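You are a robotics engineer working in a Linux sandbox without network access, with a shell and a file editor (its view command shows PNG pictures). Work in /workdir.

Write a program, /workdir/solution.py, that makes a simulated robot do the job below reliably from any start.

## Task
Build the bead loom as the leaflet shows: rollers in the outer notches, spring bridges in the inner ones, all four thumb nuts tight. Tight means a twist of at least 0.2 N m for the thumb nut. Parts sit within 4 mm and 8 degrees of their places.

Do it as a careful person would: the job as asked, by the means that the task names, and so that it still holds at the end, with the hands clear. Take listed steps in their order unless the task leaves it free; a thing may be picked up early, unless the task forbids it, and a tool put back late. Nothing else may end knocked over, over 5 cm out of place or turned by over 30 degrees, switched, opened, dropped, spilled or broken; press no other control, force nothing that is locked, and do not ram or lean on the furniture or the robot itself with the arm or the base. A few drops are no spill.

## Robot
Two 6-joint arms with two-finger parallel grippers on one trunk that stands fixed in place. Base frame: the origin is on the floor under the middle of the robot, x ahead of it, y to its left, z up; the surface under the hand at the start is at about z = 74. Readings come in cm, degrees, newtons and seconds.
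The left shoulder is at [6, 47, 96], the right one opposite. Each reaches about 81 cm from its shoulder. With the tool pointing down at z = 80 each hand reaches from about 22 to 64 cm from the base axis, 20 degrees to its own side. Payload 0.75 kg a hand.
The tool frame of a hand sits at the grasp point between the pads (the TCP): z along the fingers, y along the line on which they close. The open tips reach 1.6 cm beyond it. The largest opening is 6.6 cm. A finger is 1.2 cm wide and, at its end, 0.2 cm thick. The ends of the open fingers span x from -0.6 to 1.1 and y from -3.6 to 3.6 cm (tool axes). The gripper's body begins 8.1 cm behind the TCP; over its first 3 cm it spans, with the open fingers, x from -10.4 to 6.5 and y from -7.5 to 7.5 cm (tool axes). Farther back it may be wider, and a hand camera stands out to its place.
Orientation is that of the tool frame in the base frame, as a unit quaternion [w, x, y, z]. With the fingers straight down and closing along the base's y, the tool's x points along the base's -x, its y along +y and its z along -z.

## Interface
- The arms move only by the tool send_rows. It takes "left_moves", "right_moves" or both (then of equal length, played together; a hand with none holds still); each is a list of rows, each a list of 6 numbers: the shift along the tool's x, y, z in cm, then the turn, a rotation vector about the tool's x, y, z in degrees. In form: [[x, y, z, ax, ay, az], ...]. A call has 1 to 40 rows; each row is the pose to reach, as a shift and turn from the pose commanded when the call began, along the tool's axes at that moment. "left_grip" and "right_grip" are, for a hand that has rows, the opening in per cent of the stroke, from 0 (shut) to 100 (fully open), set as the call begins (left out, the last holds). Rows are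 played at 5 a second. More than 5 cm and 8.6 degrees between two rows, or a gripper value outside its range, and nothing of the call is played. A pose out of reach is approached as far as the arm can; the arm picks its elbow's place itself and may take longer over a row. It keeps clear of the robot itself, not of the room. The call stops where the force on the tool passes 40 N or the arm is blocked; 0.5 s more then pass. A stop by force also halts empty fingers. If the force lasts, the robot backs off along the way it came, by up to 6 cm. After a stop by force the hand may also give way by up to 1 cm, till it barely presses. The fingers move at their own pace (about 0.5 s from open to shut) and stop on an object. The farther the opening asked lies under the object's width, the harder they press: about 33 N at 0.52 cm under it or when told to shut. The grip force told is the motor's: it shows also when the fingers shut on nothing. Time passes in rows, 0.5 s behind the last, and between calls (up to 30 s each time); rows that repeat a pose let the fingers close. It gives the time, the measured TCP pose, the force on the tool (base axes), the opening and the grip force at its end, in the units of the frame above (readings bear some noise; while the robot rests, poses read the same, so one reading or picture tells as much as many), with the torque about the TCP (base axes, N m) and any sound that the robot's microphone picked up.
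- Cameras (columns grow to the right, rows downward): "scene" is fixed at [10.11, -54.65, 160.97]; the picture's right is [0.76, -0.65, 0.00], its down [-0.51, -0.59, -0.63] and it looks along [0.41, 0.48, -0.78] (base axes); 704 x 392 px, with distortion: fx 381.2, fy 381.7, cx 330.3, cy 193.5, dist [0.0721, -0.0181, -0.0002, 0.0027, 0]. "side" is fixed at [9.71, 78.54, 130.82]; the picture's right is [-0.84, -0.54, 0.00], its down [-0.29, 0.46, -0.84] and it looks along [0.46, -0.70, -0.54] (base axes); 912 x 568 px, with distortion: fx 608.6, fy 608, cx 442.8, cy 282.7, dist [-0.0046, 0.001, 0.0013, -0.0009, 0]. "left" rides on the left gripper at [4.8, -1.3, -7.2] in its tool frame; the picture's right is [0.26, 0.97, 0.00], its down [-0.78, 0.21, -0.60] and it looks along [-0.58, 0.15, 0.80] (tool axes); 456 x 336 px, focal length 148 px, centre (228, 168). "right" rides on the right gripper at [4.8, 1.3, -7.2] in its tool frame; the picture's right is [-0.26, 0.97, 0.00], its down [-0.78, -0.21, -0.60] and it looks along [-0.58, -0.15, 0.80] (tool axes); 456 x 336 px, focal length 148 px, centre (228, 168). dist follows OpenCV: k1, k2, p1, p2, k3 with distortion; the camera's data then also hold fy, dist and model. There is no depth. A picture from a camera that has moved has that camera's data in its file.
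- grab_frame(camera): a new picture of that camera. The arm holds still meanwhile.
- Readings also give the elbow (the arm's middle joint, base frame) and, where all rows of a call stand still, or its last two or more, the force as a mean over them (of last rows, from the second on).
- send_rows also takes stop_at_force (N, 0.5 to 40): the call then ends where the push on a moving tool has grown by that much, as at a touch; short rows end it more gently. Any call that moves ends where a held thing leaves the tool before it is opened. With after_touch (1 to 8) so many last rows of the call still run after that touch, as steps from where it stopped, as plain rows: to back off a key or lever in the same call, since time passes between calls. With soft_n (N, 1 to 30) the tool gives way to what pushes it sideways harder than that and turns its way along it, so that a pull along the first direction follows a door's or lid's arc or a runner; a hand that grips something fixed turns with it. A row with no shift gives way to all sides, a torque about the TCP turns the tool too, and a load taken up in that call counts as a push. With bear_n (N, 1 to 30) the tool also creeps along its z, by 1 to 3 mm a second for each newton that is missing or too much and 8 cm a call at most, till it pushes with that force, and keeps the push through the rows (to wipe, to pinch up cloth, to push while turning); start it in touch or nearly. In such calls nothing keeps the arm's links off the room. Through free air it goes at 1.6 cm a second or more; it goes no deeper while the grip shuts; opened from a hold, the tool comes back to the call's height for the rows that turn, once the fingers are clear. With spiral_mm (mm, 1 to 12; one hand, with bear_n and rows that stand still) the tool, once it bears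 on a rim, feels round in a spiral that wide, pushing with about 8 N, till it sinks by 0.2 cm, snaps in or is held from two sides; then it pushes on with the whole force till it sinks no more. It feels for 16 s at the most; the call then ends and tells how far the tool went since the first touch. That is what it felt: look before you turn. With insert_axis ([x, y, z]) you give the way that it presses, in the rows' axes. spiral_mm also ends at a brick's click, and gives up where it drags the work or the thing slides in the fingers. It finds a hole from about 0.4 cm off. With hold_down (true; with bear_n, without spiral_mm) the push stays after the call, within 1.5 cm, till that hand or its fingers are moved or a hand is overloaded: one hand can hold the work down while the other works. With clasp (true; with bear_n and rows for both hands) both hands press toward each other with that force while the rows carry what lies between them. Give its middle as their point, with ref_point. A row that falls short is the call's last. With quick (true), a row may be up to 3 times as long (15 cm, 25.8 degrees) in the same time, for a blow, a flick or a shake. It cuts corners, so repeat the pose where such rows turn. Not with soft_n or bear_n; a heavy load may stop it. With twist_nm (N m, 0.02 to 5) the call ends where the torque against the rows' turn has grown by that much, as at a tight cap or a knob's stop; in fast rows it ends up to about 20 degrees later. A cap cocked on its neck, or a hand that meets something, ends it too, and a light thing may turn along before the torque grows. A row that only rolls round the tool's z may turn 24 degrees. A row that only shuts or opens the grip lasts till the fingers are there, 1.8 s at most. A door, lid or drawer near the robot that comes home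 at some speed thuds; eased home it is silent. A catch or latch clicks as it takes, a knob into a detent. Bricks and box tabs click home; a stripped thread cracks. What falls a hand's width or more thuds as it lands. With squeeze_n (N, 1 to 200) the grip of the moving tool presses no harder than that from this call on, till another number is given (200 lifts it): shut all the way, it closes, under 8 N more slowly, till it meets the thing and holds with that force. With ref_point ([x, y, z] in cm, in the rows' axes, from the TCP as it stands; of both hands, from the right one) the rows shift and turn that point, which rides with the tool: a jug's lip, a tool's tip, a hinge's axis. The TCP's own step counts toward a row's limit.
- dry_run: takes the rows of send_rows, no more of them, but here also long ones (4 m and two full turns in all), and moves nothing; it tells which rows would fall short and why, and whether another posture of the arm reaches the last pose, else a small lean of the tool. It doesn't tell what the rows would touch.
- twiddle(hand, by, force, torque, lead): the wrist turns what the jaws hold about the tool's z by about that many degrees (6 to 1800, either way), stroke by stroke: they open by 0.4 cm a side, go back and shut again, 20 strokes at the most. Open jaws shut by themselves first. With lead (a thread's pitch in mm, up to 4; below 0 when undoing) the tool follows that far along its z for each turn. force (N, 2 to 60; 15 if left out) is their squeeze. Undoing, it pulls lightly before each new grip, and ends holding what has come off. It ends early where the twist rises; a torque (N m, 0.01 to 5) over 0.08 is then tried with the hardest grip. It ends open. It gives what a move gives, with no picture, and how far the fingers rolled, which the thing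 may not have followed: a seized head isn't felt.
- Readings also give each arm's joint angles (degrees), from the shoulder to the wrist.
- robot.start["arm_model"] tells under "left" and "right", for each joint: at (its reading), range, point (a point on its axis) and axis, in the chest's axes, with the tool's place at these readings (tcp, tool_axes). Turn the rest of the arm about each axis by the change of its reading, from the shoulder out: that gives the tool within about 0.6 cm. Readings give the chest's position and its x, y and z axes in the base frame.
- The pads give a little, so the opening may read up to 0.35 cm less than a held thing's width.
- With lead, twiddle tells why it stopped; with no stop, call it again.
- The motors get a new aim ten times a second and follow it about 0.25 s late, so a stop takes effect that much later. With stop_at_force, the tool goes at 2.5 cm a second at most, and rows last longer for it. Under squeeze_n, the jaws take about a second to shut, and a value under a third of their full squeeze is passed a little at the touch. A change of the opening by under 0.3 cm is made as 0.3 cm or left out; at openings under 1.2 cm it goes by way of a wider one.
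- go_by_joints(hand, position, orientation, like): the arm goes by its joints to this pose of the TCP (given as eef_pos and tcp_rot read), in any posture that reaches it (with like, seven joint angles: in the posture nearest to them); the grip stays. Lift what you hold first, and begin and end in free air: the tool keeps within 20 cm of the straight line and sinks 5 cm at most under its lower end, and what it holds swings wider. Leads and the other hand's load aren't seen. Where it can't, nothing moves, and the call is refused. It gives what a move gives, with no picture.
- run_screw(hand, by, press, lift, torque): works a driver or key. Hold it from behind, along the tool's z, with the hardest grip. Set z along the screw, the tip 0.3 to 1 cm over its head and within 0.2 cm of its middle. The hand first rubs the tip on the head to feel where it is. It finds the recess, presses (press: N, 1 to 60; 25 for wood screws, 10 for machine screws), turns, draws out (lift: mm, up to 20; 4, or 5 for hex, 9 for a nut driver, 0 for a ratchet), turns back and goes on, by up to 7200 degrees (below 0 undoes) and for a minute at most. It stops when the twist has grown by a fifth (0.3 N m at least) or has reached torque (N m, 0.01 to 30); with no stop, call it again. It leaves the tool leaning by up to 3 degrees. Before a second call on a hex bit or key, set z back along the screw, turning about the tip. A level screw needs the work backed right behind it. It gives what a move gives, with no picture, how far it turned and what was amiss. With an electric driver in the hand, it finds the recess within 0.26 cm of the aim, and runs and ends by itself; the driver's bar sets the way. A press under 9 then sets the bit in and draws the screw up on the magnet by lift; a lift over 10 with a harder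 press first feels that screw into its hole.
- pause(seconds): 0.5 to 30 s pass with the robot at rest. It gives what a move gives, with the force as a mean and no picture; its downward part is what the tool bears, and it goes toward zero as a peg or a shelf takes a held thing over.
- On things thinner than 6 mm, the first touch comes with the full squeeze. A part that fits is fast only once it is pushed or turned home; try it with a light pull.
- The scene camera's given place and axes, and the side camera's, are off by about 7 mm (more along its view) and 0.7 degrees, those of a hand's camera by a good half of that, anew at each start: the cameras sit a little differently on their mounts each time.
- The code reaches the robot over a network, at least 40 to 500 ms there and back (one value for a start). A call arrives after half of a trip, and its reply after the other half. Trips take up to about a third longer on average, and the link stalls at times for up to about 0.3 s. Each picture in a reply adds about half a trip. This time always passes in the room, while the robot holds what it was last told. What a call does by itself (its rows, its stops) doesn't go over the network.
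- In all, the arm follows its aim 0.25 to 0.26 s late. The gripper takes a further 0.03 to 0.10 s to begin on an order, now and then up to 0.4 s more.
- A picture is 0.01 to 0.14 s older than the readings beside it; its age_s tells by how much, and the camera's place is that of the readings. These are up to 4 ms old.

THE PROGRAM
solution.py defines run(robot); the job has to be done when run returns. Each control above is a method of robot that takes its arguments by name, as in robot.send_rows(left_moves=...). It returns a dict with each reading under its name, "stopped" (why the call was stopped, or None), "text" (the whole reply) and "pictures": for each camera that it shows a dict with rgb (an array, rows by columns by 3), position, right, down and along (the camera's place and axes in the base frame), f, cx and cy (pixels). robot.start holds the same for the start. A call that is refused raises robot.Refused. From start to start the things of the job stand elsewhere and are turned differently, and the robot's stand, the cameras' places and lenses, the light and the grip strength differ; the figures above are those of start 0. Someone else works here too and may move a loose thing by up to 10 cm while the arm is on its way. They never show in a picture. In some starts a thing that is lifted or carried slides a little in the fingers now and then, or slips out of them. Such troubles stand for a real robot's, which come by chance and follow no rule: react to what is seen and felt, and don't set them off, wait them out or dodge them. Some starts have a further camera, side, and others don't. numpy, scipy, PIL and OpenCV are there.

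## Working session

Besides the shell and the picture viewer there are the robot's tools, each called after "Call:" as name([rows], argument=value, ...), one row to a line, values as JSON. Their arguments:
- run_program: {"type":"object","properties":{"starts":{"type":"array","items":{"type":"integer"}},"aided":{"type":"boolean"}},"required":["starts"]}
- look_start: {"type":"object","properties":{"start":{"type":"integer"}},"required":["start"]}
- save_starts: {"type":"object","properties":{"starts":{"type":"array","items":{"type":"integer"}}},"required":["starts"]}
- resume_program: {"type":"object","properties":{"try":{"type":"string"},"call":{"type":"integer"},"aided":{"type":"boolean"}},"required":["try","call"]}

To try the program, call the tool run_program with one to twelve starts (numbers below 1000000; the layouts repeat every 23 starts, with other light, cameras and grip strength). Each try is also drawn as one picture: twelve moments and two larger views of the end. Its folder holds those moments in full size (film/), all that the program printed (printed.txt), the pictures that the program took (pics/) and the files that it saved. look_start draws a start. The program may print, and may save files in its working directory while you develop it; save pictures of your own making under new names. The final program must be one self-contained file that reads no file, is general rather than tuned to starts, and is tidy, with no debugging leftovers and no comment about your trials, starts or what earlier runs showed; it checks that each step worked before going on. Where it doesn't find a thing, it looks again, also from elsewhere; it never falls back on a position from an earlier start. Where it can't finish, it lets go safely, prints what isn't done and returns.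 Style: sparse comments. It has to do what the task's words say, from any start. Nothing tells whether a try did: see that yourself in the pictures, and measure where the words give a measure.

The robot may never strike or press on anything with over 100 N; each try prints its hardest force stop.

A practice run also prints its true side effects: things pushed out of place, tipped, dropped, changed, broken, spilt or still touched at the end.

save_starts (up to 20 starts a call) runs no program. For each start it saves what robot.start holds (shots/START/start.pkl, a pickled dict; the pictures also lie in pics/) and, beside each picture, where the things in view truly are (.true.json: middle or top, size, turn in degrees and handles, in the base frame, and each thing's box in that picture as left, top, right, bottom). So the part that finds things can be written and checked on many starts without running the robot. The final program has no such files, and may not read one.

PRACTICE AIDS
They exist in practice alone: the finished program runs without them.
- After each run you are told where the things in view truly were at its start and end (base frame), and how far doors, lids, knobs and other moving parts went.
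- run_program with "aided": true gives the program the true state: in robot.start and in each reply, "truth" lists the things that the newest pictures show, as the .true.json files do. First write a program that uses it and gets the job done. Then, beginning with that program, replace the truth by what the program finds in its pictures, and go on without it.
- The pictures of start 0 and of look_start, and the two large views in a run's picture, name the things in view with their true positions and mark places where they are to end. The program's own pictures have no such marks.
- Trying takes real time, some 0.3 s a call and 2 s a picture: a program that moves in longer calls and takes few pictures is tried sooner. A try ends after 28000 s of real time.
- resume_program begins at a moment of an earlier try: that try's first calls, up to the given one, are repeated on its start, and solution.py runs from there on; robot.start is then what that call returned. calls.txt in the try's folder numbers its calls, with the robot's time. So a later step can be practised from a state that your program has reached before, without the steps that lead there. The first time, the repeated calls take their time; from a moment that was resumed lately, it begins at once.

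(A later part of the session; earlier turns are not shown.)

```bash
cd /workdir && cat src/h_motion.py src/i_job.py
```

```text
# ---------------------------------------------------------------- moving the arms

class Arm(Chain):
    """Moves the tool to true poses, leading each joint's command through its friction."""

    FRICTION = np.array([0.14, 0.76, 0.3, 0.1, 0.1, 0.1])

    def __init__(self, link, name):
        super().__init__(link.state, name)
        self.link, self.sag, self.fix, self.held, self.grasp = link, np.zeros(6), np.zeros(6), None, None
        self.lose_track()

    def read(self, what):
        return self.link.state[f'{self.name}_{what}']

    def reading(self):
        return reading_of(self.link.state, self.name)

    def tool(self):
        T = self.true(self.reading())
        return screw(T, self.fix, T[:3, 3])

    def wanted(self, T):
        return self.aim(screw(T, -self.fix, T[:3, 3]))

    def home(self):
        return pose([32, 40 * self.side, 98], downward(0))

    def within_reach(self, T):
        toward = unit((self.shoulder - T[:3, 3]) * [1, 1, 0])
        while self.joints(self.wanted(T))[2] < self.LIMITS[0, 2] - 4:
            T = shifted(T, 0.25 * toward)
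        return T

    def error(self, T, point=TIP):
        return apply(self.tool(), point) - apply(T, point)

    def settle(self, T, within, point=TIP, tries=3):
        """Goes to a pose, and again till this point of the tool is that near its place across."""
        for _ in range(tries):
            self.go(T, pace=1.0, hold=0)
            error = self.error(T, point)
            if np.hypot(*error[:2]) < within and abs(error[2]) < 0.25:
                break

    def rise(self, height, pace=1.5, **options):
        return self.go(self.within_reach(shifted(self.tool(), height * Z)), pace=pace, hold=0, **options)

    def grip(self, opening):
        self.stay(1, **self.jaws(opening))

    def jaws(self, opening):
        return {} if opening is None else {self.name + '_grip': float(np.clip(100 * opening / OPEN, 0, 100))}

    def stay(self, rows, **options):
        reply = self.link.call('send_rows', **{self.name + '_moves': [[0.0] * 6] * rows}, **options)
        if reply['stopped'] or 'bear_n' in options:
            self.lose_track()
        return reply

    def line(self, A, B, pace):
        """Poses from A to B, easing in and out, with the wrist rolling the way that it can."""
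        first, last = self.joints(A)[5], self.joints(B)[5]
        span = max(np.linalg.norm(B[:3, 3] - A[:3, 3]) / pace, angle(A[:3, 2], B[:3, 2]) / 6, abs(last - first) / 6)
        n = int(span + 1) + 2 * (span > 2)
        speed = np.minimum(np.minimum(np.arange(n), np.arange(n)[::-1]) + 1, 3)
        poses = [A]
        for t in np.cumsum(speed) / speed.sum():
            T = (1 - t) * A + t * B
            T = pose(T[:3, 3], frame(poses[-1][:3, 1], T[:3, 2]))
            roll = (1 - t) * first + t * last - self.joints(T)[5]
            poses.append(T @ pose(R=rot(Z * roll)))
        return poses[1:]

    def go(self, *targets, pace=3.5, grip=None, **options):
        """Goes through these true poses in straight lines."""
        path = [self.reading()]
        for T in targets:
            path += self.line(path[-1], self.wanted(T), pace)
        return self.link.play({self: path}, **self.jaws(grip), **options)

    def commands(self, path):
        """The joint commands that take the arm along these readings."""
        q, out = self.joints(np.array(path)), [self.command]
        for before, want in zip(q, q[1:]):
            self.lead = np.clip(self.lead + (want - before) * self.FRICTION / 0.1, -self.FRICTION, self.FRICTION)
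            step = want + self.lead + self.sag - out[-1]
            shift, turn = gap(self.forward(out[-1]), self.forward(out[-1] + step))
            n = int(max(shift / 4.6, turn / 8.0)) + 1
            out += list(out[-1] + np.outer(np.arange(1, n + 1) / n, step))
        return out

    def arrive(self, origin, command, free):
        """Learns from where the arm has come to rest how its joints stick and, in free air, how they sag."""
        now, before = self.joints(self.reading()), self.joints(origin)
        rest, way = command - self.sag - now, now - before
        moved = (np.abs(self.lead) == self.FRICTION) & ((np.abs(way) > 1) | (way * np.sign(self.lead) > 0.12))
        self.command, self.lead = command, np.where(moved, self.lead, np.clip(rest, -self.FRICTION, self.FRICTION))
        if free:
            self.sag = self.sag + (rest - self.lead) * (1.0 if self.lost or np.abs(way).max() > 12 else 0.45)
            self.lost = False

    def lose_track(self):
        """After a call in which the robot chose the command itself."""
        self.command, self.lead, self.lost = self.joints(self.reading()) + self.sag, np.zeros(6), True


class Link:
    """The robot, with its latest readings."""

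    def __init__(self, robot):
        self.robot, self.state = robot, dict(robot.start)

    def call(self, control, **arguments):
        reply = getattr(self.robot, control)(**arguments)
        self.state.update(reply)
        return reply

    def play(self, paths, hold=1, free=True, **options):
        """Takes each arm along its path of readings; free says that the tools end touching nothing."""
        courses = {arm: arm.commands(path) for arm, path in paths.items()}
        length = max(map(len, courses.values())) + hold
        for i in range(0, length - 1, 40):
            for arm, course in courses.items():
                origin, *poses = map(arm.forward, (course + course[-1:] * length)[:length][i:i + 41])
                steps = [inv(origin) @ T for T in poses]
                options[arm.name + '_moves'] = [np.r_[T[:3, 3], rotvec(T)].tolist() for T in steps]
            reply = self.call('send_rows', **options)
            if reply['stopped']:
                for arm in paths:
                    arm.lose_track()
                return reply
        for arm, path in paths.items():
            arm.arrive(path[0], courses[arm][-1], free)
        return reply


# ---------------------------------------------------------------- looking, reaching, taking

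class Trouble(Exception):
    """A step did not work."""


# x, y (on the arm's own side), z, heading (outward) and forward tilt of the views that survey the table
SURVEY = [(30, 40, 97, 0, 0), (34, 24, 92, 65, 0), (46, 42, 93, 75, 0), (53, 42, 94, 0, 20), (44, 36, 92, -10, 8),
          (50, 28, 93, -90, 0), (44, 15, 92, -90, 10), (36, 8, 92, -25, 10), (33, 20, 90, -10, 0)]
SAFE = TABLE + STUD_TOP + 1.8


class Worker:
    """The two arms with what they know of the table."""

    def __init__(self, robot):
        self.link, self.segment = Link(robot), Segmenter(WEIGHTS)
        self.arms = [Arm(self.link, name) for name in ('left', 'right')]
        self.scene, self.failures = None, []

    def other(self, arm):
        return self.arms[arm is self.arms[0]]

    def picture(self, arm):
        picture = self.link.call('grab_frame', camera=arm.name)['pictures'][arm.name]
        if arm.mount is None:
            arm.mount = given_mount(picture, arm.reading())
        return View(picture, arm, arm.reading(), arm.read('opening'), self.segment(picture['rgb']))

    def survey(self):
        views = []
        for arm in self.arms:
            self.park(arm)
        for arm in self.arms:
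            own, arm.fix = [], np.zeros(6)
            for x, y, z, yaw, lean in SURVEY:
                T = pose([x, arm.side * y, z], downward(arm.side * yaw) @ rot(Y * -lean))
                arm.go(shifted(T, 3 * Z * bool(self.scene and y < 30)))
                own.append(self.picture(arm))
            arm.go(arm.home())
            if not self.scene:
                arm.mount = find_mount(own, arm.mount)
            views += own
        self.scene = Scene(views, self.scene)

    def look(self, arm):
        if arm.held:
            self.check_grip(arm)
        view = self.picture(arm)
        if not self.scene.update(view):
            raise Trouble('the base is not where it was')
        arm.fix = offset(arm.true(view.reading), view.tool)
        if arm.held:
            self.refit_held(arm.held, view)
        return view

    def refit_held(self, part, view):
        pro, contra = view.votes(part.kind)
        tries = [Body(part.kind, pose(TIP + [x, 0, z], rot(Y * pitch)) @ pose(-TIP) @ part.T, part.on)
                 for x in (0, -0.4, 0.4) for z in (0, -0.4, 0.4) for pitch in (0, -12, 12)]
        tries.sort(key=lambda b: (contra - pro)[view.mask(b) > 0].sum())
        results = []
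        for body in [Body(part.kind, part.T, part.on)] + tries[:2]:
            adjust([view], [body], {body: (part.T, [0.4, 0.06, 0.4, 2, 8, 2], view.tool[:3, :3])},
                   [6, 4, 3, 2, 2], play=0)
            found, length = view.support(body, [])
            results.append((found - 0.4 * length, body.T))
        part.T = max(results, key=lambda r: r[0])[1]

    def check_grip(self, arm):
        if arm.read('opening') < 0.35:
            part, arm.held = arm.held, None
            self.scene.parts.remove(part)
            raise Trouble(f'the {part.kind} has slipped out')

    def move(self, arm, *targets, **options):
        reply = arm.go(*targets, **options)
        if arm.held:
            self.check_grip(arm)
        if reply['stopped']:
            raise Trouble('the hand was stopped: ' + reply['stopped'])

    def travel(self, arm, T, grip=None):
        """Takes the hand to a pose: straight where the way is clear, else over the top of everything."""
        P, need = hand_points(max(grip or 0, arm.read('opening')))
        if arm.held:
            P = np.vstack([P, apply(arm.held.T, arm.held.shape.edges[::4, :3])])
            need = np.r_[need, np.full(len(P) - len(need), 0.3)]
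        A = arm.tool()

        def raised(B):
            return arm.within_reach(shifted(B, Z * max(SAFE - apply(B, P)[:, 2].min(), 0)))

        def spare(stops):
            poses = [B for a, b in zip(stops, stops[1:]) for B in arm.line(a, b, 2)]
            return (self.scene.room(np.vstack([apply(B, P) for B in poses])).reshape(len(poses), -1) - need).min()

        if spare([A, T]) > (0.6 if gap(A, T)[0] < 8 else 4):
            stops = [T]
        else:
            stops = [raised(A), raised(T)]
            back = raised(pose(0.5 * (A + T)[:3, 3] * [0, 1, 1] + [38, 0, 2], downward(-20 * arm.side)))
            if spare(stops) < min(0, spare([stops[0], back, stops[1]]) - 1):
                stops.insert(1, back)
            stops.append(T)
        stops = [b for a, b in zip([A] + stops, stops) if b is stops[-1] or max(gap(a, b)) > 0.3]
        if grip is not None and len(stops) > 1:
            self.move(arm, stops.pop(0), hold=0)
        if gap(A, T)[0] > 12:
            arm.fix = np.zeros(6)
        self.move(arm, *stops, grip=grip, pace=2.5 if arm.held else 3.5)

    def park(self, arm):
        if not self.scene:
            arm.go(arm.home(), grip=OPEN)
        elif gap(arm.tool(), arm.home())[0] > 3:
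            self.travel(arm, arm.home(), None if arm.held else OPEN)

    def overlook(self, arm, T):
        """Looks at the place of a grasp from just over it."""
        P, need = hand_points(OPEN)
        spot = arm.within_reach(shifted(T, 3 * Z - 4 * T[:3, 2]))
        while (self.scene.room(apply(spot, P)) - need).min() < 0.6 and spot[2, 3] < SAFE + 4:
            spot = arm.within_reach(shifted(spot, Z))
        self.travel(arm, spot, OPEN)
        return self.look(arm)

    def inspect(self, arm, part, T):
        view = self.overlook(arm, T)
        if part not in self.scene.parts:
            raise Trouble(f'the {part.kind} is no longer where it was')
        self.scene.parts.remove(part)
        body, (_, fill, edges) = self.scene.locate(part.kind, part.centre(), [view], part.T)
        if fill < 0.5 or edges < 0.3:
            raise Trouble(f'the {part.kind} does not look as it should')
        part.T = body.T
        self.scene.parts.append(part)

    def descend(self, arm, T, opening, height):
        """Lowers the open fingers to a grasp from this high over it."""
        self.travel(arm, arm.within_reach(shifted(T, (height + 1) * Z)), opening)
        arm.settle(shifted(T, height * Z), 0.15)
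        self.move(arm, T, pace=0.8)
        if abs(arm.error(T)[2]) > 0.12 or np.linalg.norm(arm.error(T)) > 0.22:
            self.move(arm, T, free=abs(arm.error(T)[2]) < 0.3)
        if arm.error(T)[2] > 0.5:
            raise Trouble('the fingers do not get down')

    def close_on(self, arm, part, g):
        missed = inv(part.pose() @ g.T) @ arm.tool()
        arm.grip(0)
        if not g.width - 0.5 < arm.read('opening') < g.width + 0.7:
            raise Trouble(f'the fingers did not close on the {part.kind}')
        part.T = inv(shifted(g.hold, g.hold[:3, :3] @ (missed[:3, 3] * [1, 0, 1])))
        part.on, arm.held, arm.grasp = arm, part, g

    def take(self, arm, part, g):
        T = part.T @ g.T
        self.failures.append(T)
        self.descend(arm, T, g.opening, min(part.centre()[2] + part.shape.middle[2] - apply(T, TIP)[2] + 0.7, 3))
        self.close_on(arm, part, g)
        arm.rise(3)
        self.check_grip(arm)
        self.failures.pop()

    def release(self, arm, play=0.8):
        part, arm.held = arm.held, None
        part.T, part.on = part.pose(), None
        arm.grip(arm.read('opening') + play)
        return part

    def set_down(self, arm, T):
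        part = arm.held
        self.travel(arm, arm.within_reach(shifted(T @ inv(part.T), 2.5 * Z)))
        self.look(arm)
        A = T @ inv(part.T)
        self.move(arm, shifted(A, 0.5 * Z), pace=1)
        self.move(arm, shifted(A, -0.2 * Z), pace=0.3, free=False)
        self.release(arm, 1.0)
        part.T = self.scene.resting(part.kind, T[:3, :3], part.centre())
        arm.rise(4)
```

```bash
cd /workdir && cat src/j_build.py exp/e2.py exp/dev.py
```

```text
# ---------------------------------------------------------------- the job

STUDS = np.array([(s * STUD_X, t * STUD_Y, 0) for s in SIGNS for t in SIGNS])
# how high over its seat a part first meets the stud or the notch
ENTRY = {'cheek': STUD_TOP - POCKET, 'roller': 1.5, 'bridge': SEAT_Z - NOTCH_Z, 'bar': STUD_TOP - POCKET - SEAT_Z,
         'nut': STUD_TOP - POCKET - SEAT_Z - 1.1}


class Seat:
    """A part's place on the base."""

    def __init__(self, kind, x, y, z):
        self.kind, self.part = kind, None
        self.T = pose((x, y, z), rot(Z * 90 * (y == 0)))


def all_seats():
    return ([Seat('cheek', x, y, POCKET) for x, y, _ in STUDS]
            + [Seat('roller', s * (STUD_X + NOTCH_X), 0, POCKET + NOTCH_Z + 0.39) for s in SIGNS]
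            + [Seat('bridge', s * (STUD_X - NOTCH_X), 0, POCKET + NOTCH_Z) for s in SIGNS]
            + [Seat('bar', x, y, POCKET + SEAT_Z) for x, y, _ in STUDS]
            + [Seat('nut', x, y, POCKET + SEAT_Z + 1.1) for x, y, _ in STUDS])


def on_table(states, P):
    """Points of the base, for each of its states (x, y, yaw)."""
    x, y, yaw = (states[..., i, None] for i in range(3))
    flat = x + 1j * y + np.exp(1j * np.radians(yaw)) * (P[:, 0] + 1j * P[:, 1])
    return np.stack([flat.real, flat.imag, TABLE + P[:, 2] + 0 * x], -1)


class Job(Worker):
    def __init__(self, robot):
        super().__init__(robot)
        self.seats = all_seats()

    # ---- bringing the base within reach

    def base_state(self):
        return np.r_[self.scene.base.T[:2, 3], rotvec(self.scene.base.T)[2]]

    def base_stretch(self, states):
        P = on_table(states, STUDS + 12 * Z)
        return np.min([arm.stretch(P) for arm in self.arms], 0).max(-1)

    def base_is_placed(self):
        now = self.base_state()
        return self.base_stretch(now) < 57.3 and abs(abs(now[2]) - 90) < 25

    def base_route(self):
        """States of the base that lead to where each arm reaches one end, brushing as little as can be."""
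        scene, now = self.scene, self.base_state()
        G = grid(*AREA, TABLE + np.array([0.6, 1.6])).reshape(-1, 3)
        taken = (scene.room(G, scene.base) < 0.1).reshape(len(AREA[0]), -1, 2).any(2)
        field = CELL * (ndimage.distance_transform_edt(~taken) - ndimage.distance_transform_edt(taken))
        rim = scene.base.shape.edges[scene.base.shape.edges[:, 2] == 0][::3]

        def clash(states):
            cells = (on_table(states, rim)[..., :2] - G[0, :2]) / CELL
            room = ndimage.map_coordinates(field, np.moveaxis(cells, -1, 0), order=1, mode='nearest').min(-1)
            return 2 * np.maximum(1.5 - room, 0) ** 2 + np.maximum(scene.front + 8 - states[..., 0], 0) ** 2

        def path(vias, goal, n):
            t = np.linspace(0, 1, n)[:, None]
            return (1 - t) ** 2 * now + 2 * t * (1 - t) * vias[..., None, :] + t ** 2 * goal

        routes = []
        for yaw in (-270, -90, 90, 270):
            if abs(yaw - now[2]) < 110:
                goals = grid(np.arange(26, 46.0), np.arange(-14, 15.0), yaw + np.arange(-10, 11, 5)).reshape(-1, 3)
                costs = (2 * clash(goals) + np.maximum(self.base_stretch(goals) - 54, 0) ** 2
                         + np.linalg.norm((goals - now) * [0.1, 0.1, 0.01], axis=1) + 0.05 * np.abs(goals[:, 2] - yaw))
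                goal = goals[costs.argmin()]
                bends = grid(*[np.arange(-12, 13, 2)] * 2, np.linspace(-0.5, 0.5, 5) * (goal - now)[2]).reshape(-1, 3)
                vias = (now + goal) / 2 + bends
                clashes = clash(path(vias, goal, 16))
                costs = clashes.max(1) + clashes.mean(1) + np.linalg.norm(bends * [0.1, 0.1, 0.01], axis=1)
                n = int(np.linalg.norm((goal - now) * [1.5, 1.5, 0.4]) + np.abs(bends[costs.argmin(), :2]).sum()) + 4
                routes.append((costs.min() + 0.03 * abs(yaw - now[2]), path(vias[costs.argmin()], goal, n)))
        return min(routes, key=lambda r: r[0])[1]

    def handles(self, arm, route):
        """Ways for an arm to hold a stud along a route: how far it gets, cost, which stud, the tool's poses."""
        base, start, out = self.scene.base, self.scene.base.T, []
        P, need = hand_points(3.2)
        for k, stud in enumerate(STUDS):
            tops = [b.T[2, 3] + (0.9 if b.kind == 'nut' else b.shape.high[2] + 0.4) for b in self.scene.seated()
                    if np.hypot(*(b.T[:3, 3] - stud)[:2]) < 1]
            points = on_table(route, (stud + max(tops + [3.8]) * Z)[None])[:, 0]
            radial = np.degrees(np.arctan2(*(points[len(route) // 2] - arm.shoulder)[1::-1]))
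            for swing, lean in itertools.product((-30, 0, 30), (10, 25, 40, 50)):
                R = downward(radial + swing) @ rot(Y * -lean)
                poses = np.array([pose(p - R @ (TIP - 0.01 * lean * Z), R) for p in points])
                strain, reached = arm.strain(poses), 0
                for i in list(range(0, len(route) - 1, 4)) + [len(route) - 1]:
                    base.T = pose([*route[i, :2], TABLE], rot(Z * route[i, 2]))
                    if np.isinf(strain[i]) or (self.scene.room(apply(poses[i], P)) - need).min() < 0.1:
                        break
                    reached = i
                base.T = start
                if reached:
                    out.append((reached, strain[:reached + 1].max() + 0.1 * abs(lean - 25) + 0.05 * abs(swing), k, poses))
        return out

    def move_base(self):
        """Slides the base with a stud in each hand, or in one where only one arm reaches it."""
        route = self.base_route()
        choices = [self.handles(arm, route) for arm in self.arms]
        best = (np.inf, {})
        for pair in itertools.product(*choices):
            (a_end, a_cost, a_stud, A), (b_end, b_cost, b_stud, B) = pair
            cost = a_cost + b_cost - 0.5 * np.linalg.norm(STUDS[a_stud] - STUDS[b_stud])
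            ends = range(min(a_end, b_end), 0, -4) if a_stud != b_stud else ()
            if ends and cost - 100 * ends[0] / len(route) < best[0]:
                clear = [hand_gap(A[i], 3.2, B[i], 3.2) > 1 for i in range(0, ends[0] + 4, 4) if i < len(route)]
                end = ends[0] if all(clear) else 4 * (clear.index(False) - 1)
                if end > 0 and cost - 100 * end / len(route) < best[0]:
                    best = (cost - 100 * end / len(route), dict(zip(self.arms, (A[:end + 1], B[:end + 1]))))
        if not best[1]:
            singles = [(cost - end, arm, poses[:min(end, 10) + 1]) for arm, options in zip(self.arms, choices)
                       for end, cost, _, poses in options]
            if not singles:
                raise Trouble('no hand gets at the base')
            best = (0, dict([min(singles, key=lambda o: o[0])[1:]]))
        holds, planned = best[1], self.scene.base.T
        for arm, poses in holds.items():
            self.travel(arm, arm.within_reach(shifted(poses[0], 7 * Z - 3 * poses[0][:3, 2])), OPEN)
            self.look(arm)
            shift = apply(self.scene.base.T @ inv(planned), apply(poses[0], TIP)) - apply(poses[0], TIP)
            self.move(arm, arm.within_reach(shifted(poses[0], shift + 6 * Z)), hold=0, grip=3.6)
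            self.move(arm, shifted(poses[0], shift), pace=1.5)
            arm.grip(0)
            if arm.read('opening') < 0.25:
                raise Trouble('the fingers did not close on the stud')
        paths = {arm: [arm.reading()] + [arm.wanted(shifted(T, arm.error(poses[0]))) for T in poses[1:]]
                 for arm, poses in holds.items()}
        self.link.play(paths, free=False)
        for arm in holds:
            arm.grip(arm.read('opening') + 1.6)
        for arm in list(holds)[::-1]:
            arm.rise(7)
            arm.go(arm.home(), grip=OPEN)
        self.survey()

    # ---- choosing what to do next

    def seat_places(self, kind):
        most = {'nut': 4, 'roller': 45, 'bridge': 45}.get(kind, 55)
        return [Place(self.scene.base.T @ seat.T @ S, 0, most, seat) for seat in self.seats
                if seat.kind == kind and not seat.part for S in symmetries(kind)]

    def spare_places(self, arm, part):
        """Spots where a part can be put so as to be taken better, by an arm that has a seat left for it."""
        kind, scene = part.kind, self.scene
        open_seats = [apply(scene.base.T, s.T[:3, 3]) for s in self.seats if s.kind == kind and not s.part]
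        takers = {min(self.arms, key=lambda a: a.stretch(p)) for p in open_seats}
        spots = scene.free_spots(part.shape.high[0] + 0.3, part)
        if not len(spots):
            return []
        costs = (np.maximum(np.min([a.stretch(spots + 4 * Z) for a in takers], 0) - 52, 0) ** 2
                 + np.maximum(arm.stretch(spots + 4 * Z) - 55, 0) + np.maximum(scene.front + 12 - spots[:, 0], 0)
                 + 0.05 * np.linalg.norm(spots - part.centre(), axis=1) + 2 * np.maximum(3 - scene.clutter(spots + 9 * Z) / 4, 0))
        places = []
        for _ in range(4):
            spot, cost = spots[costs.argmin()], costs.min()
            costs[np.linalg.norm(spots - spot, axis=1) < 7] += 1000
            for rank, rest in enumerate(STAGES[kind]):
                for yaw in range(0, 360, 30):
                    T = scene.resting(kind, rot(Z * yaw) @ rest, spot)
                    places += [Place(T @ S, 50 + 45 * rank + cost, 55) for S in symmetries(kind)[::3 if kind == 'nut' else 1]]
        return places

    def plan(self, arm, part, enough=50):
        best = best_plan(self.scene, arm, part, self.seat_places(part.kind), self.failures)
        if best[0] > enough:
            best = min(best, best_plan(self.scene, arm, part, self.spare_places(arm, part), self.failures),
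                       key=lambda o: o[0])
        return best

    def fit_part(self, kind):
        """Takes the handiest loose part of this kind to a seat, or a step nearer to one."""
        parts = [b for b in self.scene.loose() if b.kind == kind]
        if not parts:
            raise Trouble(f'no loose {kind} is in sight')
        for enough in (np.inf, 50):
            (cost, g, place), arm, part = min(((self.plan(a, b, enough), a, b) for a in self.arms for b in parts),
                                              key=lambda o: o[0][0])
            if cost <= 50:
                break
        if not g:
            raise Trouble(f'there is no way to take a {kind}')
        self.park(self.other(arm))
        self.inspect(arm, part, part.T @ g.T)
        _, g, place = self.plan(arm, part)
        if not g:
            raise Trouble(f'there is no way to take the {kind}')
        self.take(arm, part, g)
        self.look(arm)
        self.deliver(arm)

    def deliver(self, arm):
        _, _, place = self.plan(arm, arm.held, 70)
        if not place:
            raise Trouble(f'there is nowhere to put the {arm.held.kind}')
        if place.seat:
            self.insert(arm, place.seat, inv(self.scene.base.T) @ place.T)
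        else:
            self.set_down(arm, place.T)


def insert(self, arm, seat, local):
    part, kind = arm.held, seat.kind
    entry = ENTRY[kind]
    def at(height, shift=0 * Z, turn=0):
        return self.scene.base.T @ pose(shift + height * Z) @ local @ pose(R=rot(Z * turn)) @ inv(part.T)
    def pr(tag): say('   ',tag,(inv(self.scene.base.T)[:3,:3]@arm.error(at(0),part.T[:3,3])),'F',arm.read('wrist_force'),'M',arm.read('wrist_torque'))
    self.travel(arm, arm.within_reach(at(entry + 1.6)))
    arm.settle(at(entry + 1.0), 0.15)
    self.look(arm)
    foot = part.T[:3, 3]
    height = lambda: arm.error(at(0), foot)[2]
    arm.settle(at(entry + 0.35), 0.07, foot, 4);pr('above')
    self.move(arm, at(max(entry - 0.6,-.2)), pace=0.3, free=False);pr('first')
    ax=(arm.tool()[:3,:3].T@-Z).tolist()
    if kind in('cheek','bar') or kind=='nut':
        if height() > entry - 0.33:
            arm.stay(2,bear_n=6,spiral_mm=4,insert_axis=ax);pr('spiral');self.look(arm);pr('seen')
    if kind=='nut':
        self.look(arm)
        for i in range(7):
            r=self.link.call('twiddle',hand=arm.name,by=[720,1800][i>0],force=15,torque=.3,lead=.8);arm.lose_track();pr('twiddle');v=self.picture(arm);keep(self,v)
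            if 'tight' in r['text'] or 'twist' in r['text']: break
    else:
        if height() > entry - 0.33 and kind in('cheek','bar'):
            arm.rise(1.5);raise Trouble('not in')
        if kind=='cheek': self.move(arm,at(1.0),pace=1.2,free=False)
        self.move(arm, at(-0.25), pace=0.4, free=False);pr('down')
        if height()>.2 and kind!='roller':
            self.move(arm,*[at(-.1,heading(a)*r,t) for a,r,t in((0,0,4),(0,0,-4),(90,.15,3),(90,.15,-3),(270,.15,3),(270,.15,-3),(0,.2,2),(180,.2,-2),(0,0,0))],free=False);pr('wiggled')
        self.look(arm);pr('seen')
    self.release(arm, 0.8);part.on,part.T,seat.part=self.scene.base,local,part
    arm.rise(3);self.travel(arm,shifted(arm.tool(),3*Z),OPEN);v=self.look(arm)
    b=Body(kind,part.pose());adjust([v],[b],{b:(b.T,[.15,.15,.3,3,3,6],np.eye(3))},[5,3,2,2],[o for o in self.scene.bodies() if o is not part],play=0)
    say('SEATED',kind,offset(part.pose(),b.T,part.shape.middle),np.round(v.support(b,[o for o in self.scene.bodies() if o is not part])),'truth',true_seat(self,part))
Job.insert=insert
def run(robot):
    J=Job(robot);J.survey()
    for i in range(3):
        if J.base_is_placed(): break
        r=J.base_route();say('route',r[0],r[len(r)//2],r[-1],len(r));J.move_base()
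    troubles=0
    while troubles<6:
        todo=[s for s in J.seats if not s.part]
        if not todo: break
        try: J.fit_part(todo[0].kind)
        except Trouble as t:
            say('TROUBLE',t);troubles+=1
            for arm in J.arms:
                if arm.held:
                    c,g,p=best_plan(J.scene,arm,arm.held,J.spare_places(arm,arm.held));J.set_down(arm,p.T)
            J.survey()
    for arm in J.arms: J.park(arm)


# ======== development logging
import pickle, time, traceback
np.set_printoptions(precision=2,suppress=True,linewidth=250)
LOG=[];DEV={'n':0,'truth':[]};OUT=open('dev.txt','w')
NAMES={'loom base':'base','loom cheek':'cheek','warp roller':'roller','spring bridge':'bridge','clamp bar':'bar','thumb nut':'nut'}
def say(*a): print('[%d %.0fs]'%(DEV['n'],DEV['job'].link.state['clock']),*a,file=OUT,flush=True)
def snap(job,view):
    if job.scene is None: return None
    return [(b.kind,b.pose(view).copy(),'held' if isinstance(b.on,Chain) else 'seat' if b.on else '') for b in job.scene.bodies()]
def true_seat(job,part):
    T=DEV['truth'];b=[t for t in T if t['name']=='loom base'];c=[t for t in T if NAMES.get(t['name'])==part.kind]
    if not b or not c: return None
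    B=pose([*b[0]['centre'][:2],TABLE],rot(Z*b[0]['yaw']));B=B@pose(R=rot(Z*(180*(B[:3,0]@job.scene.base.T[:3,0]<0))));want=apply(inv(job.scene.base.T),part.centre())
    t=min(c,key=lambda t:np.linalg.norm(apply(inv(B),t['centre'])-want));return apply(inv(B),t['centre'])-want,(t['yaw']-b[0]['yaw']+45)%90-45,t['tilt']
def _wrap(cls,name):
    def deco(f):
        old=getattr(cls,name);setattr(cls,name,lambda s,*a,**k:f(old,s,*a,**k))
    return deco
@_wrap(Link,'call')
def _(old,s,control,**k):
    r=old(s,control,**k);DEV['n']+=1;DEV['last']=r
    if control=='grab_frame': DEV['truth']=r.get('truth') or []
    extra=' / '.join(l for l in r['text'].split('\n') if not l.startswith(('left','right','chest','clock')))
    if control!='grab_frame' and (r['stopped'] or control!='send_rows' or 'bear_n' in k or 'sound' in extra): say('  >',control,{a:b for a,b in k.items() if 'moves' not in a and 'axis' not in a},'|',extra)
    return r
@_wrap(Worker,'__init__')
def _(old,s,robot): DEV['job']=s;old(s,robot)
@_wrap(Worker,'picture')
def _(old,s,arm):
    v=old(s,arm);r=DEV['last'];p=dict(r['pictures'][arm.name]);p['rgb']=cv2.imencode('.png',p['rgb'])[1].tobytes()
    v.entry=dict(n=DEV['n'],cam=arm.name,pic=p,truth=r.get('truth'),state={k:x for k,x in s.link.state.items() if k not in('pictures','truth','text')});LOG.append(v.entry);return v
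def keep(job,v): v.entry.update(tool=v.tool.copy(),mount=v.arm.mount,slack=v.arm.slack.copy(),bodies=snap(job,v))
@_wrap(Worker,'survey')
def _(old,s,*a):
    old(s,*a)
    for v in s.scene.views:
        if 'tool' not in v.entry: keep(s,v);v.entry['survey']=1
    say('survey',len(s.scene.parts),'base',s.base_state(),'stretch %.1f'%s.base_stretch(s.base_state()),'front',s.scene.front,[t['centre'][:2]+[t['yaw']] for t in DEV['truth'] if 'base' in t['name']],*[a.slack[:6].round(1) for a in s.arms])
@_wrap(Worker,'look')
def _(old,s,arm,*a,**k):
    v=old(s,arm,*a,**k);keep(s,v);DEV['view']=v;return v
@_wrap(Scene,'update')
def _(old,s,v):
    T=s.base.T;ok=old(s,v);f,l=v.support(s.base,s.bodies())
    if not ok or gap(T,s.base.T)[0]>.5 or f<.5*l-10: say('   base',ok,np.round(gap(T,s.base.T),2),'support',round(f),round(l))
    if not ok: keep(DEV['job'],v)
    return ok
@_wrap(Worker,'inspect')
def _(old,s,arm,part,*a):
    T=part.T;DEV.pop('view',0)
    try: return old(s,arm,part,*a)
    finally:
        if 'view' in DEV: keep(s,DEV['view']);say('inspect',part.kind,part.centre(),'up',part.T[2,:3],'moved',np.round(gap(T,part.T),2),'fix',arm.fix)
@_wrap(Worker,'refit_held')
def _(old,s,part,view):
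    T=part.T;old(s,part,view);say('  held',offset(T,part.T,part.shape.middle),'support',np.round(view.support(part,[]),0),'open',view.opening)
@_wrap(Worker,'take')
def _(old,s,arm,part,g):
    say('take',arm.name,part.kind,'tilt %.0f'%tilt(part.T@g.T),'cost',g.cost,'w',g.width,'q',arm.joints(part.T@g.T).round());old(s,arm,part,g)
@_wrap(Worker,'set_down')
def _(old,s,arm,T): say('set_down',T[:3,3],T[2,:3],'tilt %.0f'%tilt(T@inv(arm.held.T)));old(s,arm,T)
_run=run
def run(robot):
    try: _run(robot)
    except Exception: traceback.print_exc(file=OUT);print(traceback.format_exc()[-300:])
    finally: pickle.dump(LOG,open('log.pkl','wb'));OUT.close();print('seated',''.join(s.kind[0] if s.part else '-' for s in DEV['job'].seats),'cpu %.0f'%time.process_time())
```

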